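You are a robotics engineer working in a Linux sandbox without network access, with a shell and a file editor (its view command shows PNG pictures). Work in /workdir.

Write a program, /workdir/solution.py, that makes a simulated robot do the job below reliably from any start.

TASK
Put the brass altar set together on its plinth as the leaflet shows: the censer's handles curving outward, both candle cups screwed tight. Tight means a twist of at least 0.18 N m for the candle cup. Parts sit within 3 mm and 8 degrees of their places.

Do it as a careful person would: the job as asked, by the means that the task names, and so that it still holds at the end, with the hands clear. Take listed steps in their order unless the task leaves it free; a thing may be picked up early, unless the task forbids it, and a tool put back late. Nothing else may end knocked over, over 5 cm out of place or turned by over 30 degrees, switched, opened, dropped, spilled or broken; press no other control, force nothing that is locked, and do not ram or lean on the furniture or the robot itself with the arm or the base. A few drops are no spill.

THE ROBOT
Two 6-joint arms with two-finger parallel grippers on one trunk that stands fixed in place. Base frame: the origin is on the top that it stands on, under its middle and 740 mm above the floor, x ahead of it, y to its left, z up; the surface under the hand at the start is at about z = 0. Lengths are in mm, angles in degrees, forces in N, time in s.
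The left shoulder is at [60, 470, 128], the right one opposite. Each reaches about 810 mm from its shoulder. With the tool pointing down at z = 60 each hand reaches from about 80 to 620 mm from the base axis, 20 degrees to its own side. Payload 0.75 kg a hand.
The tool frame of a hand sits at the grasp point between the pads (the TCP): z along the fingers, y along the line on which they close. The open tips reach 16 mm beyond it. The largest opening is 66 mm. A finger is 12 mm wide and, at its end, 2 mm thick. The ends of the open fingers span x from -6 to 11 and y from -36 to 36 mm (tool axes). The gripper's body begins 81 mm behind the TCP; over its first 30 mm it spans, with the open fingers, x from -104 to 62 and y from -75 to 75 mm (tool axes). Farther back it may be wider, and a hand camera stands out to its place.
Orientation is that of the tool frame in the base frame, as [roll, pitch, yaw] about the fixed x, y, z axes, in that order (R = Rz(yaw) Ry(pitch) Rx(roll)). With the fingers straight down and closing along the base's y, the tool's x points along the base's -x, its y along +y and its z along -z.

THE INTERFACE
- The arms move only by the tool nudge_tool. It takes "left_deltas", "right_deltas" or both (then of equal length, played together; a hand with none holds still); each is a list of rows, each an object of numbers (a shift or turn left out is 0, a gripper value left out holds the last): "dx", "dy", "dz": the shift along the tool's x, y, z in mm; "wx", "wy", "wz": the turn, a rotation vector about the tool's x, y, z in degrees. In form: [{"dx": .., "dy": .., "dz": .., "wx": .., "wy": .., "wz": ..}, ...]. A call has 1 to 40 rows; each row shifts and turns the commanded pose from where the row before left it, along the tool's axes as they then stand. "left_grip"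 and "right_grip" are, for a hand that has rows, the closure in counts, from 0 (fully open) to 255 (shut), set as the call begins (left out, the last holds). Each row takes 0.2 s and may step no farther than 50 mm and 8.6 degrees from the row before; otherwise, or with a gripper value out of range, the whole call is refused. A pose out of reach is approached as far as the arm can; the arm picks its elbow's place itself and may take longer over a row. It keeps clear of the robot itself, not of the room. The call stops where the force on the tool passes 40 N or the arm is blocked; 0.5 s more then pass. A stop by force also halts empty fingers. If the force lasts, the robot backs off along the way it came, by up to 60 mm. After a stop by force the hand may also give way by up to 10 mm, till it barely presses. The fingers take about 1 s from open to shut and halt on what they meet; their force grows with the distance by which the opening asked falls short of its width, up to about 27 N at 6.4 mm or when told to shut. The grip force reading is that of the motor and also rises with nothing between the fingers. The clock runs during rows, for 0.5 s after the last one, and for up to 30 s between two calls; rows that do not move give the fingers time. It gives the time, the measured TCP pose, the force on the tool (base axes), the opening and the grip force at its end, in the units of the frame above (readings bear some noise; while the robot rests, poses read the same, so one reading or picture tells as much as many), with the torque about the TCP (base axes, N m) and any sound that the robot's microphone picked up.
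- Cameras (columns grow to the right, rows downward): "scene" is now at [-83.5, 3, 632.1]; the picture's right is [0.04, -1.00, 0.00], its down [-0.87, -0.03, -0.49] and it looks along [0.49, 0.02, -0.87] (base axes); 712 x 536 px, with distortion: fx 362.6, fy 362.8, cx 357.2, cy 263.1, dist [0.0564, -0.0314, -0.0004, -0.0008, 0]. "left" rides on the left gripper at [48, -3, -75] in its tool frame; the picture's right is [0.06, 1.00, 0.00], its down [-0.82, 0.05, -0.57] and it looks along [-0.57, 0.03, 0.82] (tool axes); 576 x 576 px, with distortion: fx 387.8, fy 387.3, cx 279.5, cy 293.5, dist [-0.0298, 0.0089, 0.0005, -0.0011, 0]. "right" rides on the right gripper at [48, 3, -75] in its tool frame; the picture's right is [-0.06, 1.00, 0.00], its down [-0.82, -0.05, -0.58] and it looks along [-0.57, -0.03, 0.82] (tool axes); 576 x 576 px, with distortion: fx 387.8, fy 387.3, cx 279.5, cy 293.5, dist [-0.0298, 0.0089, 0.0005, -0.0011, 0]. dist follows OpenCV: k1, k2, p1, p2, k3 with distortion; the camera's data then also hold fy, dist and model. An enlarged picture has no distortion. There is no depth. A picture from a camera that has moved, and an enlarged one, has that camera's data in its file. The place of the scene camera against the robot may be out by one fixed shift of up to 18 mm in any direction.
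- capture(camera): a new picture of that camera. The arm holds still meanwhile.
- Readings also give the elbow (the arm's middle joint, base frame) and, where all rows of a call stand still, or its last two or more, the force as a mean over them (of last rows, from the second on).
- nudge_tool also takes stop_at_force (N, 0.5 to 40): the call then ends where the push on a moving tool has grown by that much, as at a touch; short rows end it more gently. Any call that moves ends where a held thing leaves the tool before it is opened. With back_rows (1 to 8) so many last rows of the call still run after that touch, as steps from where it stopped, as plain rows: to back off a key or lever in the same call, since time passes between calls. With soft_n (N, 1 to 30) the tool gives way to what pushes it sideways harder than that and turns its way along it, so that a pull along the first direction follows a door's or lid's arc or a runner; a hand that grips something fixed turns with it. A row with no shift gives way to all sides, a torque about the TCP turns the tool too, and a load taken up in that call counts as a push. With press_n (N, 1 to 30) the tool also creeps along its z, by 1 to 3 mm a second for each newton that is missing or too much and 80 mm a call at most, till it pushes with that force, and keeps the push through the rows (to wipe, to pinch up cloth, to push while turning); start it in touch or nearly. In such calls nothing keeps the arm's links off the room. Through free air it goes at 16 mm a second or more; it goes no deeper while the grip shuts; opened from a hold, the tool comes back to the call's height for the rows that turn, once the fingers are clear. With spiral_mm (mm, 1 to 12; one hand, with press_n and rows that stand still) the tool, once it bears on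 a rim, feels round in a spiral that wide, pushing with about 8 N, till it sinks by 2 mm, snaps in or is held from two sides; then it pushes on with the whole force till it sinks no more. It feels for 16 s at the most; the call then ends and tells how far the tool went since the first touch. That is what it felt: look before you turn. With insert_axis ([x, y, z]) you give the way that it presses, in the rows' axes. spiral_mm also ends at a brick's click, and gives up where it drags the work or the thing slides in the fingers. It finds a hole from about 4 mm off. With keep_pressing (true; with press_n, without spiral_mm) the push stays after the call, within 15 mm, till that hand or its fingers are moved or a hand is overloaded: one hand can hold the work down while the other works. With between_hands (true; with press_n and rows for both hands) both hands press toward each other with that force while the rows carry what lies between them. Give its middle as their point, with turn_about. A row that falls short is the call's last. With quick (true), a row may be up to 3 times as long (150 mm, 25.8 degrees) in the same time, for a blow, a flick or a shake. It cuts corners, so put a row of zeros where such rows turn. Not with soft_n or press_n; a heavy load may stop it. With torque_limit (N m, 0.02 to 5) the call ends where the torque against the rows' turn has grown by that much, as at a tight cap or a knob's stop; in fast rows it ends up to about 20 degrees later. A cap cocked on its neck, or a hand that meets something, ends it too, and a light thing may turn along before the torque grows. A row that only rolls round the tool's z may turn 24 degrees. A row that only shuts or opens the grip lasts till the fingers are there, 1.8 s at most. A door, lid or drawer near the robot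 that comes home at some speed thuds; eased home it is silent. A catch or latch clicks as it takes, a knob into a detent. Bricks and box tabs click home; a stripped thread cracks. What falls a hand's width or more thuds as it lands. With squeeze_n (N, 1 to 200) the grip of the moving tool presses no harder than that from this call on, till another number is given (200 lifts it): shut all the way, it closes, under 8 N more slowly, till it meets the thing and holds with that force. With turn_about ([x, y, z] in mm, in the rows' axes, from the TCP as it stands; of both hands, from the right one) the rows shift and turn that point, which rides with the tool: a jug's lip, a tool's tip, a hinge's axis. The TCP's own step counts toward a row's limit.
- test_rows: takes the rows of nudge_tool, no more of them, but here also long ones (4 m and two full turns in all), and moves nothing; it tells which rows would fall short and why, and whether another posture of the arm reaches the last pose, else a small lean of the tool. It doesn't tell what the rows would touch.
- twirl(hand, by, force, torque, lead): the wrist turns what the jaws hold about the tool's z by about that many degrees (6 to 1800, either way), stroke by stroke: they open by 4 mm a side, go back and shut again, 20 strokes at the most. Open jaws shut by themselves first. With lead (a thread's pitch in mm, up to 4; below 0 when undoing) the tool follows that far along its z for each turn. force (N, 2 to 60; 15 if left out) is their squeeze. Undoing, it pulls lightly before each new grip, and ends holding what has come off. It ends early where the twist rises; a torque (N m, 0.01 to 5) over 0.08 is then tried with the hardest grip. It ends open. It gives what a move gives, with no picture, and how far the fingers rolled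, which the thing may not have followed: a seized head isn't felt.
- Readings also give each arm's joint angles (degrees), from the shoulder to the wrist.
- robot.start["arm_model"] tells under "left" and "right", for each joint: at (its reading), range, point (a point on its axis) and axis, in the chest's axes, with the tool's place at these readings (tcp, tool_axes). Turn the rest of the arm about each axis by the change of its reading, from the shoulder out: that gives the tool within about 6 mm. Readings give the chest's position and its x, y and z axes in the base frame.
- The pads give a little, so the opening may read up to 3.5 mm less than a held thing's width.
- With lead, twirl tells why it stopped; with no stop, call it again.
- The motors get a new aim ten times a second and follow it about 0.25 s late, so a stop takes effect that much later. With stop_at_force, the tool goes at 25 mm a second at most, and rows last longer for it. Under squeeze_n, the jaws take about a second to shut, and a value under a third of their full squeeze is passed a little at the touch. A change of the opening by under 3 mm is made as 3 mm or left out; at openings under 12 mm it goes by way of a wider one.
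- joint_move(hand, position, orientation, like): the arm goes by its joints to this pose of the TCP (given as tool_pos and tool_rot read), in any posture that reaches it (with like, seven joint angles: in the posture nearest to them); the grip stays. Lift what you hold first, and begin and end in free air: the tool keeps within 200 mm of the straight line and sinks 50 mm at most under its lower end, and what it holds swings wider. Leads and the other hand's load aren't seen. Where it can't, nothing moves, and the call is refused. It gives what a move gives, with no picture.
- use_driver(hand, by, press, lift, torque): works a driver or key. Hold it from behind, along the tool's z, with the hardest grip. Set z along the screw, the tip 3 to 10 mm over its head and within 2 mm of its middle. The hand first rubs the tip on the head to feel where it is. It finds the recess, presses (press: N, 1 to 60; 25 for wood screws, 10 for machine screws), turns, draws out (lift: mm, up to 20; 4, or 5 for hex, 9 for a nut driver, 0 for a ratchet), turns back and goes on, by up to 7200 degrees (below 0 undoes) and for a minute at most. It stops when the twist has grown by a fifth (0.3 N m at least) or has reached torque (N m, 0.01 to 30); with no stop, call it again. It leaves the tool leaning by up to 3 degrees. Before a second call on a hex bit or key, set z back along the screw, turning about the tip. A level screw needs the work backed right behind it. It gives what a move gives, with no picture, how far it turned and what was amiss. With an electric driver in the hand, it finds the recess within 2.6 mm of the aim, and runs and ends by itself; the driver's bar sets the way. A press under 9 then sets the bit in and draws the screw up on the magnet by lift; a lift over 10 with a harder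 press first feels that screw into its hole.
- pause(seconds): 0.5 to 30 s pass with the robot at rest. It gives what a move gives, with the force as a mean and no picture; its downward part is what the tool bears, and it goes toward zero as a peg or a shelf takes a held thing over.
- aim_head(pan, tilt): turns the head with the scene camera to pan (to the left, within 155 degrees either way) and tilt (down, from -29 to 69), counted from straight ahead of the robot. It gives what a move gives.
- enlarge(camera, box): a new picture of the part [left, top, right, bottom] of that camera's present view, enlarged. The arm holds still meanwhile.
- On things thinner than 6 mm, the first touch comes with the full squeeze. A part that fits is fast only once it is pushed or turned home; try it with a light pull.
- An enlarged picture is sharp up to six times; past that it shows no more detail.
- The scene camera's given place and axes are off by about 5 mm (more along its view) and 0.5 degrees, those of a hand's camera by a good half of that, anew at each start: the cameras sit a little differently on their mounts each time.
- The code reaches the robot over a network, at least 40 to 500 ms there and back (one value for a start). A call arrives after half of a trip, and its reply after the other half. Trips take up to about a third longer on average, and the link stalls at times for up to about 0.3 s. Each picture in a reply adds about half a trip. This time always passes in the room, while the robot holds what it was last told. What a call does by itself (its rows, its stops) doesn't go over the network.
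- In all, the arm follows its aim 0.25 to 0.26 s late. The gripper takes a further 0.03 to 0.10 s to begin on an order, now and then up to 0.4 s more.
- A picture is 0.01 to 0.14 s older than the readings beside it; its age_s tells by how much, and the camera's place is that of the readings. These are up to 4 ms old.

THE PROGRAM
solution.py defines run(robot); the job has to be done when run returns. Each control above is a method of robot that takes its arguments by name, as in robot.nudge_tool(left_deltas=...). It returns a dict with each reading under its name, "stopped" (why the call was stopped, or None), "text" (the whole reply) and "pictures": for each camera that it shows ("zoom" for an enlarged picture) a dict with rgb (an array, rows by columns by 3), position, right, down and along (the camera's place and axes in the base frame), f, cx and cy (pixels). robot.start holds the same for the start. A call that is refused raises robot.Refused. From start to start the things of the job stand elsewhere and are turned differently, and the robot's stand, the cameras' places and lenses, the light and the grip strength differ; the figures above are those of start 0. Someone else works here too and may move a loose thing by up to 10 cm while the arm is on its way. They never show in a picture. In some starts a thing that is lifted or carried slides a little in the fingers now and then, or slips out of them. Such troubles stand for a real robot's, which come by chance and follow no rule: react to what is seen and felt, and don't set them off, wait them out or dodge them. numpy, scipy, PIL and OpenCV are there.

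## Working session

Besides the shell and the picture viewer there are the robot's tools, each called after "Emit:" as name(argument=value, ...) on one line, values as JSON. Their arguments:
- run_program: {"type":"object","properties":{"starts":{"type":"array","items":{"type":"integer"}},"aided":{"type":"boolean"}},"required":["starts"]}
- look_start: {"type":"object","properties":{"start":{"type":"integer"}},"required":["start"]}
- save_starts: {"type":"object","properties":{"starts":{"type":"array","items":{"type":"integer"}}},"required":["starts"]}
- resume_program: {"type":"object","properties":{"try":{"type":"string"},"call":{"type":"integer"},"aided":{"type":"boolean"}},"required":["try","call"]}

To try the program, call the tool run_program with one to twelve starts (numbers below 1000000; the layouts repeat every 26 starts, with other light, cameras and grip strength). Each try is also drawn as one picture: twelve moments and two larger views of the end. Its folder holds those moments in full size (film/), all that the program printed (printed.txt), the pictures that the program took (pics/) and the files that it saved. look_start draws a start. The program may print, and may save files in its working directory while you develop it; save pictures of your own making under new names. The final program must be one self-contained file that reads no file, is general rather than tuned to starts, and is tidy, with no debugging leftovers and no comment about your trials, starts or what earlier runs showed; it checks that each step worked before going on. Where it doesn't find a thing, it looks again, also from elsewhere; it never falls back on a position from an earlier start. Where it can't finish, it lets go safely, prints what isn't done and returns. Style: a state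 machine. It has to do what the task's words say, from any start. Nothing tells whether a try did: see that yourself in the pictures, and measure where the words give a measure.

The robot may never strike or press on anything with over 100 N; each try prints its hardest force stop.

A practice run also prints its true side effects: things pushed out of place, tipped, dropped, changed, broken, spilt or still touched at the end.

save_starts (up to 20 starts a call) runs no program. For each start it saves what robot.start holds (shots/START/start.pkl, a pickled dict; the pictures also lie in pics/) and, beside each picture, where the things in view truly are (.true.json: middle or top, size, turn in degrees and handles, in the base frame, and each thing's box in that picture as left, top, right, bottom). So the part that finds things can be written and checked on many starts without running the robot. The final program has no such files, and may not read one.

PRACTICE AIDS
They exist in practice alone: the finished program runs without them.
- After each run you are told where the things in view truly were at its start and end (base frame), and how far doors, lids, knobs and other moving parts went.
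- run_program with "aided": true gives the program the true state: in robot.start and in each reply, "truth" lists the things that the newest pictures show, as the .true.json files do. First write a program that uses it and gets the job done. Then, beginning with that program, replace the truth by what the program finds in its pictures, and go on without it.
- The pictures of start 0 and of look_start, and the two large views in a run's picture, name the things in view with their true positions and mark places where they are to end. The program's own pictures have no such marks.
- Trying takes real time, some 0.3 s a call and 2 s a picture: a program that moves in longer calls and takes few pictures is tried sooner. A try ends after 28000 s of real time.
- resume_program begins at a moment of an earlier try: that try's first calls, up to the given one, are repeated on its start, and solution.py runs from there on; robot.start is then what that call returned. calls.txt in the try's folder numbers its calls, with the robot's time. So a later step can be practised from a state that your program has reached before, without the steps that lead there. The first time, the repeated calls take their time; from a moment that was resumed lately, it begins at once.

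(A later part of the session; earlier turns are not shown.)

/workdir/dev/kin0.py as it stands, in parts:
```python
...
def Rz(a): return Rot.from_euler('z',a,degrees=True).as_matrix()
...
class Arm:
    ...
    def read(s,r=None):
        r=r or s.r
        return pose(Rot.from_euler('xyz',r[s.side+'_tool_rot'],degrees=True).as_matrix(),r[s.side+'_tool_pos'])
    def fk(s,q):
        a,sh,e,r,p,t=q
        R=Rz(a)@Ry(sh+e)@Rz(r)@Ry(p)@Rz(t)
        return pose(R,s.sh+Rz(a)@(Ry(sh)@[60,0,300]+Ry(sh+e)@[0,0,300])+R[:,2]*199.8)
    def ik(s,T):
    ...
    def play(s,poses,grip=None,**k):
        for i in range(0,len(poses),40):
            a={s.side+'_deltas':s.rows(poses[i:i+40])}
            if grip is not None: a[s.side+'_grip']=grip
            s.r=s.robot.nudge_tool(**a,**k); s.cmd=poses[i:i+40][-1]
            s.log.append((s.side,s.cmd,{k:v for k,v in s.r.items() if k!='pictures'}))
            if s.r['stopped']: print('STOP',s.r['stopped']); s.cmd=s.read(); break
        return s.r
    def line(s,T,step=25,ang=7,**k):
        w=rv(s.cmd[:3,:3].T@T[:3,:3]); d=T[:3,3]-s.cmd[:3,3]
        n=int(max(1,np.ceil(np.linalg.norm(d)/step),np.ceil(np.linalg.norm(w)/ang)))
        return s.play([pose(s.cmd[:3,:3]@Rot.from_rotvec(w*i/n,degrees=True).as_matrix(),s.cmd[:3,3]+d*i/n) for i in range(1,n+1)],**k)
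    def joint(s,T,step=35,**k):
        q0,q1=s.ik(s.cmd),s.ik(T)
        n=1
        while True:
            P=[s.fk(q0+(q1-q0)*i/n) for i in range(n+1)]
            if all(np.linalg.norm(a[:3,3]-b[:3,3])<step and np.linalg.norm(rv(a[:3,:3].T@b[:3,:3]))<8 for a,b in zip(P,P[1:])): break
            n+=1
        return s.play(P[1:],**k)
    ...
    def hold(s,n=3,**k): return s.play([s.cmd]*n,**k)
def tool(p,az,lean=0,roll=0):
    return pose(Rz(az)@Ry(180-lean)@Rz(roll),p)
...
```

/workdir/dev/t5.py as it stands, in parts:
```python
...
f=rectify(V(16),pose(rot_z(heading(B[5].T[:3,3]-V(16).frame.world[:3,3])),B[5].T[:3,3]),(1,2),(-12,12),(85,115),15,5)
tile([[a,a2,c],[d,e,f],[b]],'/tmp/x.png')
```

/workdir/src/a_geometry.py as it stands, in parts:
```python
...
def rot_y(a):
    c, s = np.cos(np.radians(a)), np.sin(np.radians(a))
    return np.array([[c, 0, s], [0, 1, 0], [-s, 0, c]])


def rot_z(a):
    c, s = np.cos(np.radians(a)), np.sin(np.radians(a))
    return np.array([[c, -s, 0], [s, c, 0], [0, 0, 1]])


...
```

```bash
cd /workdir; cat > dev/t10.py <<'E'
from ba import *
import kin0
np.set_printoptions(precision=2,suppress=True,linewidth=200)
class R: start=pickle.load(open('/workdir/shots/2/start.pkl','rb'))
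A={s:kin0.Arm(R,s) for s in('left','right')}
_,log=pickle.load(open('/workdir/runs/006_start2/out.pkl','rb'))
prev={}
for i,(side,cmd,r) in enumerate(log):
    a=A[side]; qc=a.ik(cmd); sg=a.sg
    qq=np.array(r[side+'_joint angles'])[[0,1,3,4,5,6]]*[sg,1,1,sg,1,sg]
    qr=a.ik(a.read(r))
    if side in prev and qc is not None and qr is not None and 33<i<125: print(i,side[0],'q',qq.round(0),'dcmd',(qc-prev[side]).round(1),'lag',(qc-qr).round(2),round(r['clock'],1))
    if qc is not None: prev[side]=qc
print(log[40][2])
E
cd dev; python t10.py
```

```text
34 r q [  4. -15. 120.  -0.  74.   4.] dcmd [0. 0. 0. 0. 0. 0.] lag [-0.06  0.21  0.34  0.16  0.14 -0.  ] 83.0
35 r q [  4. -15. 120.  -0.  74.   4.] dcmd [0. 0. 0. 0. 0. 0.] lag [0.01 0.24 0.23 0.06 0.33 0.1 ] 85.5
36 r q [  4. -15. 120.  -0.  74.   4.] dcmd [0. 0. 0. 0. 0. 0.] lag [-0.04  0.2   0.18  0.14  0.1   0.02] 87.9
37 r q [  4. -15. 120.  -0.  74.   4.] dcmd [0. 0. 0. 0. 0. 0.] lag [-0.02  0.2   0.15  0.14  0.14  0.04] 90.4
38 r q [  4. -15. 120.  -0.  74.   4.] dcmd [0. 0. 0. 0. 0. 0.] lag [-0.02  0.15  0.14  0.13  0.11  0.05] 92.8
39 r q [  4. -15. 120.  -0.  74.   4.] dcmd [0. 0. 0. 0. 0. 0.] lag [-0.03  0.1   0.14  0.13  0.15  0.03] 95.5
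40 r q [  4. -15. 120.  -0.  74.   4.] dcmd [0. 0. 0. 0. 0. 0.] lag [-0.03  0.08  0.1   0.13  0.21  0.03] 98.6
41 l q [-40.  11.  77.   0.  92.  -1.] dcmd [-12.5  23.   -5.2  -0.1 -18.2  27.4] lag [ 0.06  0.29 -0.4  -0.29 -0.49  0.65] 101.0
42 l q [-40.  12.  85.   0.  83.  -0.] dcmd [-0.   0.5  8.9  0.  -9.4 -0. ] lag [ 0.04  0.29  0.5  -0.3  -0.19  0.08] 102.2
43 l q [-40.  12.  85.   0.  83.  -0.] dcmd [0. 0. 0. 0. 0. 0.] lag [ 0.05  0.26  0.34 -0.3  -0.1   0.09] 103.5
44 l q [-40.  12.  85.   0.  83.  -0.] dcmd [ 0.2  0.3 -0.4 -0.   0.1  0.2] lag [ 0.2   0.26 -0.09 -0.3   0.04  0.33] 104.8
45 l q [-40.  12.  85.   0.  83.  -0.] dcmd [ 0.2  0.3 -0.4 -0.   0.1  0.2] lag [ 0.28  0.21 -0.33 -0.3   0.12  0.42] 106.0
46 l q [-40.  13.  84.   0.  83.  -0.] dcmd [ 0.2  0.3 -0.4 -0.   0.1  0.2] lag [ 0.29  0.31 -0.45 -0.3   0.15  0.42] 107.3
47 l q [-40.  13.  84.   0.  83.   0.] dcmd [ 0.2  0.3 -0.4 -0.   0.1  0.2] lag [ 0.23  0.32 -0.54 -0.3   0.12  0.37] 108.5
48 l q [-39.  13.  84.   0.  83.   0.] dcmd [ 0.2  0.3 -0.4 -0.   0.1  0.2] lag [ 0.14  0.36 -0.55 -0.3   0.19  0.27] 109.8
49 l q [-39.  13.  84.   0.  83.   0.] dcmd [-0.2 -0.3  0.4  0.  -0.1 -0.2] lag [-0.09  0.02 -0.01 -0.2  -0.01  0.04] 111.1
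50 l q [-40.  13.  84.   0.  83.   0.] dcmd [-0.2 -0.3  0.4  0.  -0.1 -0.2] lag [-0.06 -0.27  0.38 -0.2  -0.11 -0.04] 112.4
51 l q [-40.  13.  84.   0.  83.   0.] dcmd [-0.2 -0.3  0.4  0.  -0.1 -0.2] lag [-0.09 -0.54  0.71 -0.2  -0.17 -0.07] 113.6
52 l q [-40.  13.  84.   0.  83.   0.] dcmd [-0.2 -0.3  0.4  0.  -0.1 -0.2] lag [-0.15 -0.91  0.62 -0.2  -0.31 -0.12] 114.9
53 l q [-40.  13.  85.   0.  83.  -0.] dcmd [-0.2 -0.3  0.4  0.  -0.1 -0.2] lag [-0.12 -1.11  0.57 -0.2  -0.16 -0.09] 116.2
54 l q [-40.  13.  85.   0.  83.  -0.] dcmd [-0.2 -0.3  0.4  0.  -0.1 -0.2] lag [-0.17 -1.36  0.39 -0.2  -0.03 -0.14] 117.5
55 l q [-40.  13.  86.   0.  82.  -0.] dcmd [-0.2 -0.3  0.4  0.  -0.1 -0.2] lag [-0.19 -1.68  0.51 -0.19 -0.23 -0.17] 118.8
56 l q [-40.  13.  86.   0.  82.  -0.] dcmd [ 0.2  0.3 -0.4 -0.   0.1  0.2] lag [-0.01 -1.34  0.04 -0.19 -0.09  0.02] 120.1
57 l q [-40.  13.  86.   0.  83.  -0.] dcmd [ 0.2  0.3 -0.4 -0.   0.1  0.2] lag [ 0.13 -1.01 -0.23 -0.2   0.05  0.16] 121.3
58 l q [-40.  13.  85.   0.  83.  -0.] dcmd [ 0.2 -0.2  0.3 -0.  -0.1  0.2] lag [ 0.18 -1.23  0.23 -0.2  -0.1   0.3 ] 122.8
59 l q [-40.  13.  86.   0.  83.  -0.] dcmd [ 0.2 -0.2  0.3 -0.  -0.1  0.2] lag [ 0.2  -1.5   0.59 -0.2  -0.19  0.33] 124.0
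60 l q [-40.  13.  86.   0.  83.   0.] dcmd [ 0.2 -0.2  0.3 -0.  -0.1  0.2] lag [ 0.28 -1.75  0.72 -0.2  -0.37  0.41] 125.3
61 l q [-40.  13.  86.   0.  82.   0.] dcmd [ 0.2 -0.2  0.3 -0.  -0.1  0.2] lag [ 0.26 -1.79  0.61 -0.21 -0.32  0.39] 126.5
62 l q [-39.  13.  86.   0.  82.   1.] dcmd [ 0.2 -0.2  0.3 -0.  -0.1  0.2] lag [ 0.27 -1.74  0.66 -0.22 -0.41  0.4 ] 127.8
63 l q [-39.  13.  86.   0.  82.   1.] dcmd [-0.2  0.2 -0.3  0.   0.1 -0.2] lag [ 0.04 -1.46  0.27 -0.22 -0.3   0.17] 129.1
64 l q [-40.  13.  86.   0.  82.   0.] dcmd [-0.2  0.2 -0.3  0.   0.1 -0.2] lag [-0.01 -1.17 -0.14 -0.21 -0.09  0.02] 130.3
65 l q [-40.  13.  86.   0.  82.   0.] dcmd [-0.2  0.2 -0.3  0.   0.1 -0.2] lag [-0.16 -0.92 -0.4  -0.21  0.02 -0.13] 131.7
66 l q [-40.  12.  86.   0.  82.   0.] dcmd [-0.2  0.2 -0.3  0.   0.1 -0.2] lag [-0.07 -0.65 -0.62 -0.2   0.07 -0.05] 133.0
67 l q [-40.  12.  86.   0.  82.  -0.] dcmd [-0.2  0.2 -0.3  0.   0.1 -0.2] lag [ 0.02 -0.42 -0.55 -0.2   0.07  0.04] 134.3
68 l q [-40.  12.  85.   0.  83.  -0.] dcmd [-0.2  0.2 -0.4  0.   0.1 -0.2] lag [ 0.02 -0.16 -0.22 -0.2  -0.02  0.04] 135.5
69 l q [-40.  12.  85.   0.  83.  -0.] dcmd [-0.2  0.3 -0.4  0.   0.1 -0.2] lag [-0.04  0.09 -0.25 -0.2  -0.05 -0.02] 136.8
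70 l q [-41.  13.  85.   0.  83.  -0.] dcmd [ 0.2 -0.3  0.4 -0.  -0.1  0.2] lag [ 0.17 -0.19  0.19 -0.2  -0.2   0.2 ] 138.1
71 l q [-40.  13.  85.   0.  83.  -0.] dcmd [ 0.2 -0.2  0.4 -0.  -0.1  0.2] lag [ 0.31 -0.44  0.52 -0.2  -0.29  0.34] 139.4
72 l q [-40.  13.  85.   0.  83.  -0.] dcmd [ 0.  -0.  -0.3  0.   0.4  0. ] lag [ 0.22 -0.48  0.15 -0.2   0.12  0.34] 140.7
73 l q [-40.  13.  85.   0.  83.  -0.] dcmd [ 0.  -0.  -0.3  0.   0.4 -0. ] lag [ 0.22 -0.48 -0.24 -0.2   0.33  0.34] 142.0
74 l q [-40.  13.  85.   0.  84.  -0.] dcmd [ 0.  -0.  -0.3  0.   0.4 -0. ] lag [ 0.19 -0.5  -0.4  -0.2   0.19  0.32] 143.3
75 l q [-40.  12.  84.   0.  84.  -0.] dcmd [ 0.  -0.  -0.3  0.   0.4  0. ] lag [ 0.2  -0.55 -0.45 -0.19  0.09  0.32] 144.5
76 l q [-40.  12.  84.   0.  84.  -0.] dcmd [ 0.  -0.  -0.3  0.   0.4  0. ] lag [ 0.15 -0.62 -0.4  -0.19  0.12  0.27] 145.8
77 l q [-40.  12.  84.   0.  84.  -0.] dcmd [ 0.   0.   0.3 -0.  -0.4 -0. ] lag [ 0.15 -0.55 -0.04 -0.2  -0.21  0.27] 147.1
78 l q [-40.  12.  84.   0.  84.  -0.] dcmd [ 0.   0.   0.3 -0.  -0.4 -0. ] lag [ 0.13 -0.51  0.31 -0.2  -0.3   0.25] 148.3
79 l q [-40.  12.  84.   0.  84.  -0.] dcmd [ 0.   0.   0.3 -0.  -0.4  0. ] lag [ 0.14 -0.43  0.5  -0.2  -0.26  0.26] 149.6
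80 l q [-40.  12.  85.   0.  83.  -0.] dcmd [ 0.   0.   0.3 -0.  -0.4  0. ] lag [ 0.12 -0.42  0.39 -0.2  -0.28  0.25] 150.8
81 l q [-40.  12.  85.   0.  83.  -0.] dcmd [ 0.   0.   0.3 -0.  -0.4 -0. ] lag [ 0.06 -0.35  0.44 -0.2  -0.29  0.18] 152.1
82 l q [-40.  12.  85.   0.  82.  -0.] dcmd [ 0.   0.1  0.3 -0.  -0.4 -0. ] lag [ 0.05 -0.31  0.53 -0.2  -0.32  0.18] 153.3
83 l q [-40.  12.  86.   0.  82.  -0.] dcmd [ 0.   0.1  0.3 -0.  -0.4 -0. ] lag [ 0.05 -0.28  0.49 -0.2  -0.31  0.18] 154.6
84 l q [-40.  12.  86.   0.  82.  -0.] dcmd [ 0.  -0.1 -0.3  0.   0.4  0. ] lag [ 0.05 -0.38  0.19 -0.2  -0.01  0.18] 155.9
85 l q [-40.  12.  86.   0.  82.  -0.] dcmd [ 0.  -0.1 -0.3  0.   0.4  0. ] lag [ 0.04 -0.39 -0.18 -0.2   0.27  0.17] 157.1
86 l q [-40.  12.  86.  -1.  83.   0.] dcmd [ 0.7  0.   0.  -1.5  0.   0.9] lag [ 0.18 -0.38 -0.14 -0.31 -0.07  0.32] 158.4
87 l q [-39.  12.  86.  -3.  83.   1.] dcmd [ 0.7  0.   0.  -1.5  0.   0.9] lag [ 0.23 -0.38 -0.04 -0.41 -0.14  0.49] 159.7
88 l q [-38.  12.  85.  -4.  83.   2.] dcmd [ 0.7  0.   0.  -1.5  0.1  0.9] lag [ 0.32 -0.34 -0.03 -0.52 -0.06  0.69] 161.0
89 l q [-38.  12.  85.  -3.  83.   2.] dcmd [-0.7 -0.  -0.   1.5 -0.1 -0.9] lag [-0.22 -0.36 -0.08  0.19 -0.16  0.07] 162.3
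90 l q [-39.  12.  85.  -1.  83.   1.] dcmd [-0.7 -0.  -0.   1.5 -0.  -0.9] lag [-0.03 -0.38 -0.06 -0.11 -0.15  0.18] 163.5
91 l q [-40.  12.  85.  -0.  83.  -0.] dcmd [-0.7 -0.  -0.   1.5 -0.  -0.9] lag [-0.12 -0.36 -0.09  0.1  -0.05  0.07] 164.8
92 l q [-41.  12.  85.   2.  83.  -1.] dcmd [-0.7  0.  -0.   1.5  0.  -0.9] lag [-0.07 -0.38 -0.05 -0.09 -0.08  0.04] 166.0
93 l q [-42.  12.  85.   3.  83.  -2.] dcmd [-0.7  0.   0.   1.5  0.  -0.9] lag [-0.03 -0.36  0.03  0.11 -0.07  0.05] 167.3
94 l q [-41.  12.  85.   2.  83.  -2.] dcmd [ 0.7 -0.  -0.  -1.5 -0.   0.9] lag [ 0.39 -0.42  0.08 -0.59 -0.19  0.66] 168.6
95 l q [-41.  12.  85.   1.  83.  -1.] dcmd [ 0.7 -0.   0.  -1.5 -0.   0.9] lag [ 0.47 -0.4   0.04 -0.7  -0.15  0.75] 169.9
96 l q [-40.  13.  84.   0.  84.  -1.] dcmd [ 0.   1.  -1.4 -0.   1.9  0. ] lag [ 0.23  0.11 -0.22 -0.39 -0.1   0.47] 171.2
97 l q [-40.  14.  83.   0.  86.  -0.] dcmd [ 0.   1.  -1.4 -0.   1.9  0. ] lag [ 0.13  0.34 -0.58 -0.18  0.34  0.34] 172.4
98 l q [-40.  15.  82.   0.  88.  -0.] dcmd [ 0.   1.  -1.4 -0.   1.9  0. ] lag [ 0.14  0.32 -0.46 -0.27  0.24  0.34] 173.7
99 l q [-40.  15.  82.   0.  87.  -0.] dcmd [-0.  -1.   1.4  0.  -1.9 -0. ] lag [ 0.11 -0.66  0.87 -0.18 -0.51  0.32] 175.0
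100 l q [-40.  15.  83.   0.  85.  -0.] dcmd [-0.  -1.   1.4  0.  -1.9 -0. ] lag [ 0.14 -1.69  0.95 -0.28 -0.66  0.36] 176.3
101 l q [-40.  14.  85.   0.  83.  -0.] dcmd [-0.  -1.   1.4  0.  -1.9 -0. ] lag [ 0.13 -1.81  0.7  -0.29 -0.29  0.37] 177.6
102 l q [-40.  13.  86.   0.  81.  -0.] dcmd [-0.  -1.   1.4  0.  -1.9 -0. ] lag [ 0.14 -1.98  0.93 -0.3  -0.75  0.38] 178.9
103 l q [-40.  12.  88.   0.  79.  -0.] dcmd [-0.  -1.   1.4  0.  -1.9 -0. ] lag [ 0.17 -1.8   0.7  -0.31 -0.41  0.43] 180.2
104 l q [-40.  12.  87.   0.  81.  -0.] dcmd [ 0.   1.  -1.4 -0.   1.9  0. ] lag [ 0.13 -0.77 -0.26 -0.3  -0.07  0.38] 181.5
105 l q [-40.  12.  86.   0.  82.  -0.] dcmd [ 0.   1.  -1.4 -0.   1.9  0. ] lag [ 0.13  0.2  -0.5  -0.3   0.19  0.37] 182.7
106 l q [-40.  12.  86.   0.  83.   1.] dcmd [ 0.  -0.   0.  -0.  -0.   1.5] lag [ 0.17  0.23 -0.2  -0.3  -0.12  0.61] 184.0
107 l q [-40.  12.  86.   0.  83.   2.] dcmd [ 0.   0.   0.  -0.   0.   1.5] lag [ 0.17  0.11 -0.07 -0.31 -0.22  0.71] 185.2
108 l q [-40.  12.  85.   0.  83.   4.] dcmd [ 0.   0.   0.  -0.   0.   1.5] lag [ 0.18  0.06 -0.   -0.32 -0.23  0.62] 186.6
109 l q [-40.  12.  85.   0.  83.   3.] dcmd [ 0.   0.   0.   0.   0.  -1.5] lag [ 0.19  0.06  0.03 -0.32 -0.37 -0.08] 187.8
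110 l q [-40.  12.  85.   0.  83.   1.] dcmd [ 0.   0.   0.   0.  -0.  -1.5] lag [ 0.17  0.03  0.13 -0.41 -0.35  0.02] 189.1
111 l q [-40.  12.  85.   0.  83.  -0.] dcmd [ 0.  -0.   0.   0.   0.  -1.5] lag [ 0.21  0.03  0.11 -0.3  -0.24  0.04] 190.3
112 l q [-40.  12.  85.   0.  83.  -2.] dcmd [ 0.   0.   0.   0.   0.  -1.5] lag [ 0.21 -0.    0.17 -0.3  -0.28 -0.06] 191.6
113 l q [-40.  12.  85.   0.  83.  -3.] dcmd [ 0.   0.   0.   0.   0.  -1.5] lag [ 0.21  0.03  0.13 -0.3  -0.17 -0.15] 193.1
114 l q [-40.  12.  85.   0.  83.  -2.] dcmd [ 0.   0.   0.  -0.   0.   1.5] lag [ 0.21  0.01  0.17 -0.3  -0.2   0.45] 194.4
115 l q [-40.  12.  85.   0.  83.  -1.] dcmd [ 0.   0.   0.  -0.  -0.   1.5] lag [ 0.15  0.    0.19 -0.2  -0.19  0.48] 195.7
116 l q [-40.  12.  80.   0.  88.  -1.] dcmd [ 0.  -0.5 -5.1  0.   5.6 -0. ] lag [ 0.16 -0.57 -0.18 -0.29 -0.05  0.47] 197.2
117 l q [-62.  26.  64.  36.  88. 154.] dcmd [-22.2  14.5 -16.9  35.7  -0.5 154.5] lag [-0.04  0.17 -0.55 -0.23 -0.14  0.5 ] 202.6
118 l q [-62.  26.  64.  36.  88. 154.] dcmd [ 0.  0.  0.  0. -0.  0.] lag [ 0.    0.13 -0.47 -0.31 -0.12  0.35] 203.5
119 l q [-62.  26.  64.  36.  88. 154.] dcmd [0. 0. 0. 0. 0. 0.] lag [-0.02  0.16 -0.46 -0.35 -0.07  0.36] 204.7
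120 l q [ -54.   27.   58.  -24.   81. -112.] dcmd [   9.     0.2   -4.6  -60.1   -7.6 -266. ] lag [ 0.36 -0.32  0.25 -0.95 -0.7   0.06] 213.2
121 l q [ -54.   27.   58.  -24.   81. -112.] dcmd [ 0. -0.  0.  0. -0.  0.] lag [ 0.34 -0.35  0.33 -0.88 -0.68  0.14] 214.2
122 l q [ -54.   27.   58.  -24.   81. -112.] dcmd [0. 0. 0. 0. 0. 0.] lag [ 0.34 -0.31  0.35 -0.92 -0.65  0.17] 215.4
123 l q [-10. -21. 117.  -5.  75. 119.] dcmd [ 43.4 -48.2  58.9  19.2  -4.9 230.3] lag [ 0.02 -0.84  0.45  0.33 -0.37 -0.01] 221.6
124 l q [-10. -21. 117.  -5.  75. 119.] dcmd [ 0.  0. -0. -0. -0.  0.] lag [ 0.07 -0.74  0.38  0.15 -0.29  0.06] 222.6
{'stopped': None, 'text': "clock: 98.6\nleft_tool_pos: [309.4, 339.8, 332.0]\nleft_tool_rot: [179.5, -0.7, -179.9]\nleft_force: [3.1, -1.9, 1.9]\nleft_mean force: [3.77, -1.95, 2.2]\nleft_torque: [0.0, 0.1, -0.01]\nleft_opening: 66.1\nleft_grasp_force: 0.0\nleft_joint angles: [27.6, -11.1, 0.0, 82.0, -0.1, 110.0, 27.7]\nleft_elbow: [61.0, 469.9, 434.0]\nright_tool_pos: [331.2, -450.2, 150.9]\nright_tool_rot: [-179.9, 0.4, -179.9]\nright_force: [-0.4, 1.2, 2.5]\nright_mean force: [-0.72, -0.06, 2.06]\nright_torque: [-0.01, 0.15, 0.02]\nright_opening: 65.5\nright_grasp_force: 0.0\nright_joint angles: [4.2, -14.6, 0.0, 120.5, -0.1, 73.7, 4.1]\nright_elbow: [42.0, -470.9, 433.1]\nright joints allow a turn about the tool's z of: [170.0, -180.0]\nchest position: [0.1, -0.1, 128.3]\nchest axes: [[1.0, 0.0, 0.0], [0.0, 1.0, 0.0], [0.0, 0.0, 1.0]]\nhead pan, tilt: [0.6, 53.4]", 'clock': 98.6, 'left_tool_pos': [309.4, 339.8, 332.0], 'left_tool_rot': [179.5, -0.7, -179.9], 'left_force': [3.1, -1.9, 1.9], 'left_mean force': [3.77, -1.95, 2.2], 'left_torque': [0.0, 0.1, -0.01], 'left_opening': 66.1, 'left_grasp_force': 0.0, 'left_joint angles': [27.6, -11.1,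 0.0, 82.0, -0.1, 110.0, 27.7], 'left_elbow': [61.0, 469.9, 434.0], 'right_tool_pos': [331.2, -450.2, 150.9], 'right_tool_rot': [-179.9, 0.4, -179.9], 'right_force': [-0.4, 1.2, 2.5], 'right_mean force': [-0.72, -0.06, 2.06], 'right_torque': [-0.01, 0.15, 0.02], 'right_opening': 65.5, 'right_grasp_force': 0.0, 'right_joint angles': [4.2, -14.6, 0.0, 120.5, -0.1, 73.7, 4.1], 'right_elbow': [42.0, -470.9, 433.1], "right joints allow a turn about the tool's z of": [170.0, -180.0], 'chest position': [0.1, -0.1, 128.3], 'chest axes': [[1.0, 0.0, 0.0], [0.0, 1.0, 0.0], [0.0, 0.0, 1.0]], 'head pan, tilt': [0.6, 53.4]}
```

```bash
cd /workdir; cat > dev/t10.py <<'E'
from ba import *
import kin0
np.set_printoptions(precision=2,suppress=True,linewidth=200)
class R: start=pickle.load(open('/workdir/shots/2/start.pkl','rb'))
A={s:kin0.Arm(R,s) for s in('left','right')}
def tau(q):
    a,s,e,r,p,t=q
    R2=rot_y(s);R3=rot_y(s+e);R5=R3@rot_z(r)@rot_y(p)
    el=R2@[60,0,300]; w=el+R3@[0,0,300]; c=w+R5[:,2]*70
    return np.array([0,(.8*el[0]/2+.9*(el+w)[0]/2+c[0]),(.9*(w-el)[0]/2+(c-el)[0]),np.cross(c-w,[0,0,-1])@R3[:,2],np.cross(c-w,[0,0,-1])@R5[:,1],0])*9.8e-3
D=[]
for run in('005','006'):
  _,log=pickle.load(open(f'/workdir/runs/{run}_start2/out.pkl','rb'))
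  prev={}
  for i,(side,cmd,r) in enumerate(log):
    a=A[side]; qc=a.ik(cmd); qr=a.ik(a.read(r))
    if qc is None or qr is None: continue
    if side in prev:
        d=qc-prev[side][0]
        if np.abs(d).max()>.5 and np.linalg.norm((cmd-prev[side][1])[:2,3])<1 : D.append((side,qc,d,qc-qr,tau(qr)))
    prev[side]=qc,cmd
    
import io
W=np.full((2*300,5*360,3),255,np.uint8)
for k,side in enumerate(('left','right')):
  for j in range(5):
    x0,y0=j*360,k*300+150
    for v in np.arange(-3,3.1,1): cv2.line(W,(x0,int(y0-v*48)),(x0+350,int(y0-v*48)),(200,200,200) if v else (0,0,0))
    T=np.array([d[4][j] for d in D]); lo,hi=T.min(),T.max()+1e-6
    cv2.putText(W,f'{side} j{j} {lo:.1f}..{hi:.1f}',(x0,k*300+15),0,.5,(0,0,0))
    for sd,q,d,l,t in D:
        if sd==side and abs(d[j])>(2.5 if j==1 else 1): cv2.circle(W,(int(x0+10+330*(t[j]-lo)/(hi-lo)),int(y0-l[j]*48)),2,(0,0,255) if d[j]>0 else (255,0,0),-1)
cv2.imwrite('/tmp/x.png',W)
E
cd dev; python t10.py
```

```text
(no output)
```

View /tmp/x.png

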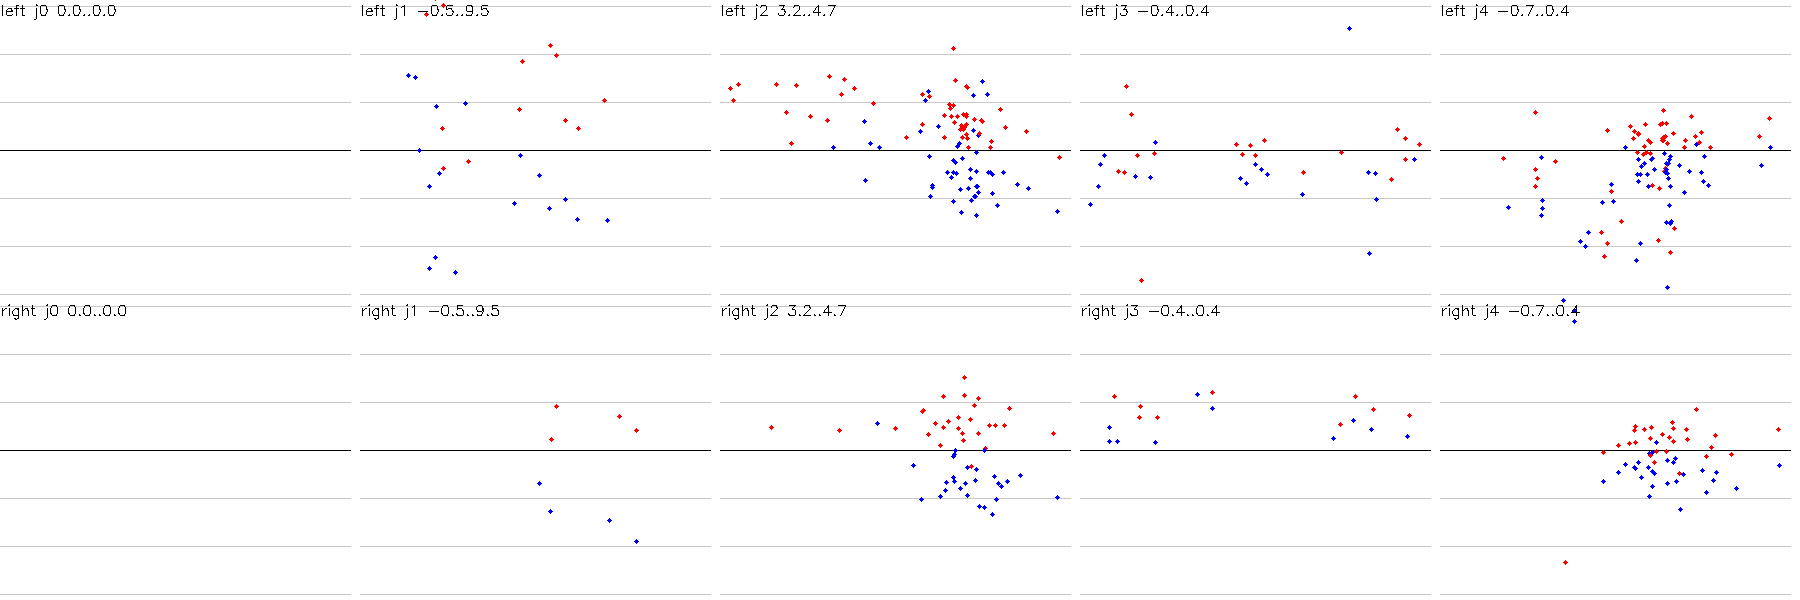

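```bash
cd /workdir; cat shots/0/pics/000_left.json; cat > solution.py <<'E'
import sys; sys.path.insert(0,'/workdir/dev')
from kin0 import *
np.set_printoptions(precision=2,suppress=True,linewidth=200)
def run(robot):
    log=[]; A={h:Arm(robot,h,log) for h in('left','right')}; out=[]
    def sync(a,T):
        a.r=robot.joint_move(hand=a.side,position=list(map(float,T[:3,3])),orientation=list(map(float,Rot.from_matrix(T[:3,:3]).as_euler('xyz',degrees=True))))
        a.cmd=T; print('jm',a.r['clock'],a.ik(T)-a.ik(a.read())); a.hold(3); print('  ',a.r['clock'],a.ik(T)-a.ik(a.read()))
    for side in('left','right'):
        a=A[side]; sync(a,tool([330,-470*a.sg,260],0))
    for side in('left','right'):
        a=A[side]
        for rad,lean,roll in((200,0,0),(300,0,180-20),(400,0,90),(500,0,0),(590,20,-90),(680,40,0),(420,-20,0)):
            az=15*a.sg
            T=tool(a.sh*[1,1,0]+Rz(az)@[rad,0,190 if rad<650 else 200],az,lean,roll)
            if rad>550: az=0; T=tool(a.sh*[1,1,0]+Rz(az)@[rad,0,200],az,lean,roll)
            q=a.ik(T)
            if q is None: print('skip',rad); continue
            a.joint(T)
            for d,n in((1.5,3),(2.0,2),(2.3,1),(-1,4),(-1.5,2),(-1.8,1)):
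                q0=a.ik(a.cmd); q1=q+d*np.array([1,1,-1,1,1,1])
                a.play([a.fk(q0+(q1-q0)*min(1,i/n)) for i in range(1,n+2)])
                out.append((side,rad,d,q1,a.ik(a.read()),a.r))
        sync(a,tool([330,-470*a.sg,260],0))
    pickle.dump(out,open('out.pkl','wb'))
E
```

```text
{"position": [341.3, 406.5, 373.2], "right": [-0.0591, 0.9982, 0.004], "down": [0.8217, 0.0464, 0.568], "along": [0.5668, 0.0369, -0.823], "f": 387.8, "cx": 279.5, "cy": 293.5, "fy": 387.3, "dist": [-0.0298, 0.0089, 0.0005, -0.0011, 0], "model": "radial", "age_s": 0.032}
```

Emit:
run_program(starts=[2,3,7,12])

```text
start 2: the program ran to its end; ended at 170 s after 106 calls; force stops 0; side effects: none; picture: runs/007_start2/film.png
truly, at the start (base frame, mm): altar plinth middle [420.0, 100.0, 15.0], turned -90.0 degrees; censer stand middle [227.0, 250.0, 19.0], turned 20.0 degrees; censer bowl middle [252.0, 11.0, 36.0], turned -97.0 degrees; censer lid middle [443.0, 525.0, 31.0], turned -176.0 degrees; censer handle middle [593.0, -200.0, 6.0], turned -56.0 degrees; candlestick foot middle [336.0, 421.0, 55.0], turned -103.0 degrees; candlestick stem middle [365.0, 346.0, 28.0], turned 128.0 degrees; drip dish middle [227.0, 376.0, 8.0], turned 13.0 degrees; censer handle middle [508.0, 13.0, 6.0], turned 157.0 degrees; candlestick foot middle [375.0, -245.0, 55.0], turned 3.0 degrees; candlestick stem middle [317.0, -165.0, 28.0], turned 120.0 degrees; drip dish middle [240.0, -343.0, 8.0], turned 48.0 degrees; candle cup middle [444.0, 328.0, 13.0], turned -166.0 degrees; candle cup middle [102.0, -160.0, 13.0], turned 144.0 degrees; handle block middle [465.0, -180.0, 12.0], turned -90.0 degrees
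truly, at the end (base frame, mm): altar plinth middle [420.0, 100.0, 15.0], turned -90.0 degrees; censer stand middle [227.0, 250.0, 19.0], turned 20.0 degrees; censer bowl middle [252.0, 11.0, 36.0], turned -97.0 degrees; censer lid middle [443.0, 525.0, 31.0], turned -176.0 degrees; censer handle middle [593.0, -200.0, 6.0], turned -56.0 degrees; candlestick foot middle [336.0, 421.0, 55.0], turned -103.0 degrees; candlestick stem middle [365.0, 346.0, 28.0], turned 128.0 degrees; drip dish middle [227.0, 376.0, 8.0], turned 13.0 degrees; censer handle middle [508.0, 13.0, 6.0], turned 157.0 degrees; candlestick foot middle [375.0, -245.0, 55.0], turned 3.0 degrees; candlestick stem middle [317.0, -165.0, 28.0], turned 120.0 degrees; drip dish middle [240.0, -343.0, 8.0], turned 48.0 degrees; candle cup middle [444.0, 328.0, 13.0], turned -166.0 degrees; candle cup middle [102.0, -160.0, 13.0], turned 144.0 degrees; handle block middle [465.0, -180.0, 12.0], turned -90.0 degrees
jm 1.4 [ 0.23 -1.4   0.14  0.01 -0.14  0.23]
   2.8 [ 0.14 -1.42  0.08  0.   -0.16  0.14]
jm 4.0 [ 0.22 -1.56  0.16 -0.1   0.4   0.01]
   5.3 [ 0.18 -1.48  0.16 -0.1   0.22 -0.03]
jm 86.2 [ 0.11 -1.49  0.28  0.11 -0.29  0.32]
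   87.5 [ 0.05 -1.41  0.15  0.11 -0.24  0.26]
jm 168.1 [-0.1  -1.82  0.45  0.11 -0.43  0.31]
   169.4 [-0.12 -1.65  0.23  0.11 -0.38  0.29]

start 3: the program ran to its end; ended at 187 s after 106 calls; force stops 0; side effects: none; picture: runs/007_start3/film.png
truly, at the start (base frame, mm): altar plinth middle [403.0, 135.0, 15.0], turned -89.0 degrees; censer stand middle [277.0, 316.0, 19.0], turned 82.0 degrees; censer bowl middle [264.0, 181.0, 36.0], turned -111.0 degrees; censer lid middle [459.0, 421.0, 31.0], turned 1.0 degrees; censer handle middle [601.0, -219.0, 6.0], turned 140.0 degrees; candlestick foot middle [185.0, 327.0, 55.0], turned -151.0 degrees; candlestick stem middle [463.0, 552.0, 28.0], turned -55.0 degrees; drip dish middle [266.0, 449.0, 8.0], turned 76.0 degrees; censer handle middle [173.0, 19.0, 6.0], turned 160.0 degrees; candlestick foot middle [380.0, -212.0, 55.0], turned -123.0 degrees; candlestick stem middle [64.0, -54.0, 28.0], turned -22.0 degrees; drip dish middle [385.0, -122.0, 8.0], turned 18.0 degrees; candle cup middle [353.0, 470.0, 13.0], turned -51.0 degrees; candle cup middle [295.0, -143.0, 13.0], turned 4.0 degrees; handle block middle [465.0, -130.0, 12.0], turned -90.0 degrees
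truly, at the end (base frame, mm): altar plinth middle [403.0, 135.0, 15.0], turned -89.0 degrees; censer stand middle [277.0, 316.0, 19.0], turned 82.0 degrees; censer bowl middle [264.0, 181.0, 36.0], turned -111.0 degrees; censer lid middle [459.0, 421.0, 31.0], turned 1.0 degrees; censer handle middle [601.0, -219.0, 6.0], turned 140.0 degrees; candlestick foot middle [185.0, 327.0, 55.0], turned -151.0 degrees; candlestick stem middle [463.0, 552.0, 28.0], turned -55.0 degrees; drip dish middle [266.0, 449.0, 8.0], turned 76.0 degrees; censer handle middle [173.0, 19.0, 6.0], turned 160.0 degrees; candlestick foot middle [380.0, -212.0, 55.0], turned -123.0 degrees; candlestick stem middle [64.0, -54.0, 28.0], turned -22.0 degrees; drip dish middle [385.0, -122.0, 8.0], turned 18.0 degrees; candle cup middle [353.0, 470.0, 13.0], turned -51.0 degrees; candle cup middle [295.0, -143.0, 13.0], turned 4.0 degrees; handle block middle [465.0, -130.0, 12.0], turned -90.0 degrees
jm 1.3 [ 0.34  0.27 -0.07 -0.   -0.1   0.24]
   2.8 [ 0.08  0.03 -0.11  0.   -0.03  0.08]
jm 4.2 [-0.13 -1.78  0.36  0.1   0.12 -0.22]
   5.6 [-0.09 -1.69  0.22  0.1   0.07 -0.18]
jm 94.7 [ 0.14 -1.56  0.08 -0.1  -0.21 -0.07]
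   96.2 [-0.04 -1.41 -0.12 -0.   -0.17 -0.14]
jm 185.0 [-0.14 -1.69  0.25  0.1  -0.16  0.17]
   186.6 [ 0.02 -1.48  0.1   0.01 -0.12  0.22]

start 7: the program crashed; ended at 57 s after 41 calls; force stops 1, the hardest at 48 N; side effects: none; picture: runs/007_start7/film.png
truly, at the start (base frame, mm): altar plinth middle [292.0, 133.0, 15.0], turned -83.0 degrees; censer stand middle [92.0, 171.0, 19.0], turned 62.0 degrees; censer bowl middle [117.0, -227.0, 36.0], turned -100.0 degrees; censer lid middle [461.0, 415.0, 31.0], turned -146.0 degrees; censer handle middle [417.0, -124.0, 6.0], turned -14.0 degrees; candlestick foot middle [306.0, 458.0, 55.0], turned 164.0 degrees; candlestick stem middle [135.0, 268.0, 28.0], turned -77.0 degrees; drip dish middle [-16.0, 269.0, 8.0], turned -87.0 degrees; censer handle middle [159.0, -36.0, 6.0], turned 25.0 degrees; candlestick foot middle [274.0, -158.0, 55.0], turned -49.0 degrees; candlestick stem middle [564.0, -226.0, 28.0], turned 151.0 degrees; drip dish middle [448.0, -224.0, 8.0], turned 179.0 degrees; candle cup middle [205.0, 416.0, 13.0], turned -130.0 degrees; candle cup middle [102.0, -107.0, 13.0], turned -40.0 degrees; handle block middle [365.0, -180.0, 12.0], turned -90.0 degrees; altar set leaflet middle [549.0, 100.0, 133.0], turned -90.0 degrees
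truly, at the end (base frame, mm): altar plinth middle [292.0, 133.0, 15.0], turned -83.0 degrees; censer stand middle [92.0, 171.0, 19.0], turned 62.0 degrees; censer bowl middle [117.0, -227.0, 36.0], turned -100.0 degrees; censer lid middle [461.0, 415.0, 31.0], turned -146.0 degrees; censer handle middle [417.0, -124.0, 6.0], turned -14.0 degrees; candlestick foot middle [306.0, 458.0, 55.0], turned 164.0 degrees; candlestick stem middle [135.0, 268.0, 28.0], turned -77.0 degrees; drip dish middle [-16.0, 269.0, 8.0], turned -87.0 degrees; censer handle middle [159.0, -36.0, 6.0], turned 25.0 degrees; candlestick foot middle [274.0, -158.0, 55.0], turned -49.0 degrees; candlestick stem middle [564.0, -226.0, 28.0], turned 151.0 degrees; drip dish middle [448.0, -224.0, 8.0], turned 179.0 degrees; candle cup middle [205.0, 416.0, 13.0], turned -130.0 degrees; candle cup middle [102.0, -107.0, 13.0], turned -40.0 degrees; altar set leaflet middle [562.0, 96.0, 133.0], turned -93.0 degrees; handle block middle [365.0, -180.0, 12.0], turned -90.0 degrees
jm 1.3 [ 0.19 -1.23 -0.01  0.2  -0.15  0.11]
   2.5 [-0.02 -1.23 -0.08  0.2  -0.1  -0.1 ]
jm 3.5 [ 0.25 -1.72  0.13 -0.09  0.19  0.35]
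   4.7 [ 0.21 -1.58  0.06 -0.09  0.02  0.31]
STOP stopped in row 3 (left hand): the force on the tool passed its limit at 48 N (the readings are from after the stop); the commanded pose is now the measured one
Traceback (most recent call last):
  File "solution.py", line 22, in run
    a.play([a.fk(q0+(q1-q0)*min(1,i/n)) for i in range(1,n+2)])
    ~~~~~~^^^^^^^^^^^^^^^^^^^^^^^^^^^^^^^^^^^^^^^^^^^^^^^^^^^^^
  File "/workdir/dev/kin0.py", line 44, in play
    s.r=s.robot.nudge_tool(**a,**k); s.cmd=poses[i:i+40][-1]
        ~~~~~~~~~~~~~~~~~~^^^^^^^^^
Refused: row 1 steps farther than a row can; nothing moved

start 12: the program ran to its end; ended at 190 s after 106 calls; force stops 0; side effects: none; picture: runs/007_start12/film.png
truly, at the start (base frame, mm): altar plinth middle [454.0, 77.0, 15.0], turned -89.0 degrees; censer stand middle [168.0, 137.0, 19.0], turned 46.0 degrees; censer bowl middle [308.0, -335.0, 36.0], turned -55.0 degrees; censer lid middle [298.0, 242.0, 31.0], turned 40.0 degrees; censer handle middle [87.0, -100.0, 6.0], turned -140.0 degrees; candlestick foot middle [213.0, 477.0, 55.0], turned -109.0 degrees; candlestick stem middle [428.0, 379.0, 28.0], turned 148.0 degrees; drip dish middle [396.0, 505.0, 8.0], turned -41.0 degrees; censer handle middle [219.0, -103.0, 6.0], turned -155.0 degrees; candlestick foot middle [279.0, 8.0, 55.0], turned 71.0 degrees; candlestick stem middle [340.0, -151.0, 28.0], turned -60.0 degrees; drip dish middle [506.0, -298.0, 8.0], turned -45.0 degrees; candle cup middle [236.0, 406.0, 13.0], turned -167.0 degrees; candle cup middle [133.0, 15.0, 13.0], turned 62.0 degrees; handle block middle [465.0, -180.0, 12.0], turned -90.0 degrees
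truly, at the end (base frame, mm): altar plinth middle [454.0, 77.0, 15.0], turned -89.0 degrees; censer stand middle [168.0, 137.0, 19.0], turned 46.0 degrees; censer bowl middle [308.0, -335.0, 36.0], turned -55.0 degrees; censer lid middle [298.0, 242.0, 31.0], turned 40.0 degrees; censer handle middle [87.0, -100.0, 6.0], turned -140.0 degrees; candlestick foot middle [213.0, 477.0, 55.0], turned -109.0 degrees; candlestick stem middle [428.0, 379.0, 28.0], turned 148.0 degrees; drip dish middle [396.0, 505.0, 8.0], turned -41.0 degrees; censer handle middle [219.0, -103.0, 6.0], turned -155.0 degrees; candlestick foot middle [279.0, 8.0, 55.0], turned 71.0 degrees; candlestick stem middle [340.0, -151.0, 28.0], turned -60.0 degrees; drip dish middle [506.0, -298.0, 8.0], turned -45.0 degrees; candle cup middle [236.0, 406.0, 13.0], turned -167.0 degrees; candle cup middle [133.0, 15.0, 13.0], turned 62.0 degrees; handle block middle [465.0, -180.0, 12.0], turned -90.0 degrees
jm 1.3 [ 0.62 -1.27  0.16 -0.19 -0.19  0.5 ]
   2.8 [ 0.46 -1.26 -0.05 -0.19  0.    0.34]
jm 4.3 [-0.04 -1.42  0.04  0.   -0.12  0.06]
   5.8 [-0.02 -1.32 -0.18  0.    0.    0.08]
jm 96.7 [ 0.18 -1.37  0.19  0.1  -0.22 -0.01]
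   98.4 [ 0.08 -1.23 -0.05  0.1  -0.12 -0.11]
jm 188.8 [-0.24 -1.65  0.23  0.21 -0.38  0.38]
   190.2 [-0.22 -1.55  0.07  0.21 -0.31  0.3 ]
```

```bash
cd /workdir; cat > dev/t11.py <<'E'
import pickle,numpy as np
np.set_printoptions(precision=2,suppress=True,linewidth=220)
for st in(2,3,12):
    o=pickle.load(open(f'/workdir/runs/007_start{st}/out.pkl','rb'))
    for i in range(0,len(o),6):
        g=o[i:i+6]; L=np.array([x[3]-x[4] for x in g]); L[:,2]*=1
        print(st,g[0][0][0],g[0][1],g[0][4][1:3].round(0),'+',L[1],'d',np.abs(L[2]-L[1]).max().round(2),'-',L[4],'d',np.abs(L[5]-L[4]).max().round(2))
E
python dev/t11.py
```

```text
2 l 200 [-29. 125.] + [ 0.27  0.25 -0.8   0.22  0.    0.37] d 0.22 - [-0.02 -0.99  0.13 -0.2  -0.11 -0.17] d 0.2
2 l 300 [ -9. 108.] + [ 0.12  0.01 -0.72  0.23  0.04  0.12] d 0.26 - [-0.17 -1.77  0.5  -0.26 -0.62 -0.17] d 0.39
2 l 400 [10. 86.] + [ 0.3  -0.25 -0.66  0.11  0.16  0.4 ] d 0.22 - [-0.01 -2.11  0.18 -0.38 -0.24 -0.24] d 0.33
2 l 500 [32. 53.] + [ 0.19 -0.37 -0.79  0.1   0.31  0.13] d 0.51 - [-0.2  -2.74  0.07 -0.07 -0.3  -0.28] d 0.22
2 l 590 [38. 42.] + [ 0.07 -0.69 -0.31  0.23 -0.04  0.1 ] d 0.29 - [ 0.   -2.88 -0.11 -0.31 -0.18  0.14] d 0.5
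2 l 680 [47. 33.] + [ 0.21 -0.5  -0.79  0.13  0.    0.11] d 0.29 - [-0.14 -3.2   0.13  0.02 -0.27 -0.24] d 0.3
2 l 420 [29. 61.] + [ 0.1  -0.75 -1.04  0.14  0.53  0.08] d 0.29 - [-0.21 -2.65  0.4  -0.13 -0.43 -0.28] d 0.17
2 r 200 [-29. 125.] + [ 0.02  0.34 -1.1   0.22  0.52  0.14] d 0.23 - [ 0.19 -1.14  0.23 -0.4  -0.26  0.16] d 0.11
2 r 300 [ -9. 108.] + [ 0.26  0.16 -0.89 -0.02  0.17  0.3 ] d 0.3 - [-0.26 -1.69  0.35 -0.2  -0.41 -0.27] d 0.23
2 r 400 [10. 87.] + [ 0.14 -0.37 -0.29  0.1  -0.28  0.33] d 0.26 - [-0.15 -2.29  0.32 -0.27 -0.5  -0.2 ] d 0.11
2 r 500 [32. 53.] + [-0.02 -0.3  -0.82  0.09  0.28 -0.18] d 0.16 - [-0.16 -3.23  0.86 -0.27 -0.71 -0.35] d 0.81
2 r 590 [39. 42.] + [ 0.1  -0.75 -0.05  0.22 -0.34  0.13] d 0.26 - [-0.1  -3.15  0.42 -0.14 -0.43 -0.05] d 0.27
2 r 680 [48. 32.] + [-0.01 -0.9   0.16  0.21 -0.64 -0.04] d 0.23 - [-0.13 -2.71 -0.83 -0.01  0.31 -0.07] d 0.41
2 r 420 [30. 60.] + [ 0.11 -0.85 -0.47  0.1   0.27 -0.03] d 0.14 - [ 0.   -3.02  0.71 -0.33 -0.37 -0.06] d 0.35
3 l 200 [-29. 125.] + [ 0.08  0.07 -0.71  0.21  0.2  -0.01] d 0.31 - [ 0.17 -0.99 -0.08 -0.2   0.01  0.21] d 0.34
3 l 300 [ -9. 108.] + [ 0.23  0.08 -0.74  0.    0.33  0.17] d 0.32 - [-0.05 -1.58  0.08 -0.11 -0.21 -0.08] d 0.21
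3 l 400 [10. 86.] + [ 0.17  0.03 -0.79  0.11  0.42 -0.04] d 0.62 - [-0.09 -2.   -0.2  -0.27  0.03 -0.14] d 0.25
3 l 500 [32. 53.] + [ 0.14 -0.41 -0.45 -0.1   0.02  0.14] d 0.26 - [-0.2  -2.68 -0.1  -0.07  0.01 -0.19] d 0.33
3 l 590 [38. 42.] + [ 0.13 -0.57 -0.36  0.3  -0.01 -0.14] d 0.43 - [-0.07 -2.92 -0.01 -0.28 -0.24 -0.25] d 0.14
3 l 680 [48. 31.] + [ 0.06 -0.47 -0.74  0.26  0.25 -0.21] d 1.3 - [-0.09 -3.29  0.09 -0.01 -0.44 -0.17] d 0.54
3 l 420 [29. 61.] + [ 0.07 -0.53 -0.64  0.22  0.32 -0.21] d 0.26 - [-0.19 -2.83  0.49  0.03 -0.54 -0.11] d 0.11
3 r 200 [-29. 125.] + [ 0.14  0.33 -0.89  0.11  0.32  0.06] d 0.12 - [-0.35 -1.11  0.11 -0.   -0.06 -0.12] d 0.32
3 r 300 [ -9. 108.] + [-0.01 -0.04 -0.74  0.27  0.25 -0.21] d 0.27 - [-0.17 -1.68  0.18 -0.2  -0.26 -0.39] d 0.22
3 r 400 [10. 86.] + [ 0.16 -0.02 -0.88  0.11  0.35  0.26] d 0.41 - [-0.16 -2.37  0.39 -0.07 -0.39 -0.24] d 0.14
3 r 500 [32. 53.] + [ 0.13 -0.28 -0.72  0.09  0.17 -0.03] d 0.12 - [-0.12 -2.94  0.22 -0.26 -0.35 -0.21] d 0.3
3 r 590 [39. 42.] + [ 0.11 -0.79 -0.15  0.24 -0.4   0.04] d 0.28 - [-0.07 -3.13  0.23  0.07 -0.36 -0.09] d 0.52
3 r 680 [48. 32.] + [ 0.15 -0.47 -0.82  0.06  0.11  0.1 ] d 0.41 - [-0.24 -3.59  0.45  0.12 -0.69 -0.11] d 0.29
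3 r 420 [29. 61.] + [ 0.15 -0.83 -0.5   0.11  0.08  0.  ] d 0.34 - [-0.23 -2.98  0.67  0.01 -0.46 -0.16] d 0.13
12 l 200 [-29. 125.] + [ 0.25  0.12 -1.    0.32  0.32  0.46] d 0.21 - [-0.1  -1.12  0.14 -0.09 -0.38 -0.05] d 0.25
12 l 300 [ -9. 108.] + [ 0.33  0.09 -0.87  0.04  0.35  0.16] d 0.26 - [-0.12 -1.7   0.4  -0.3  -0.48 -0.11] d 0.21
12 l 400 [10. 86.] + [ 0.22 -0.44 -0.54 -0.01 -0.05  0.23] d 0.35 - [-0.16 -1.9  -0.07 -0.18  0.1  -0.23] d 0.37
12 l 500 [32. 54.] + [ 0.08 -0.34 -0.84  0.39  0.34 -0.14] d 0.31 - [-0.01 -2.55  0.13 -0.17 -0.15 -0.1 ] d 0.19
12 l 590 [38. 43.] + [ 0.17 -0.42 -0.95  0.13  0.24  0.09] d 0.29 - [-0.08 -2.82  0.16 -0.16 -0.11 -0.02] d 0.28
12 l 680 [48. 31.] + [ 0.12 -0.65 -0.67  0.3   0.14 -0.03] d 0.32 - [-0.21 -3.41  0.45  0.12 -0.78 -0.24] d 0.63
12 l 420 [29. 60.] + [ 0.08 -0.71 -0.4   0.34 -0.06  0.12] d 0.23 - [-0.18 -2.65  0.59 -0.26 -0.42 -0.11] d 0.42
12 r 200 [-29. 125.] + [ 0.19  0.01 -0.67  0.23  0.31  0.41] d 0.31 - [ 0.03 -1.25  0.06 -0.4  -0.08 -0.19] d 0.4
12 r 300 [ -9. 108.] + [ 0.16  0.01 -0.63  0.33  0.29  0.36] d 0.41 - [-0.08 -1.76  0.27 -0.28 -0.61 -0.28] d 0.49
12 r 400 [10. 86.] + [ 0.14 -0.25 -0.64  0.31  0.24  0.22] d 0.28 - [-0.12 -2.11  0.06 -0.27 -0.22 -0.28] d 0.09
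12 r 500 [32. 54.] + [ 0.08 -0.41 -0.42  0.2   0.19  0.03] d 0.16 - [-0.11 -2.85  0.26 -0.06 -0.28 -0.09] d 0.33
12 r 590 [38. 42.] + [ 0.18 -0.21 -1.2   0.08  0.66  0.3 ] d 0.45 - [-0.16 -2.94 -0.07 -0.12 -0.35 -0.11] d 0.13
12 r 680 [48. 32.] + [ 0.15 -0.47 -0.7  -0.1  -0.1   0.08] d 0.75 - [-0.13 -2.64 -1.22  0.07  0.34 -0.19] d 1.48
12 r 420 [29. 60.] + [ 0.05 -0.64 -0.14  0.14 -0.07 -0.17] d 0.3 - [-0.18 -2.61  0.13 -0.02 -0.01 -0.51] d 0.26
```

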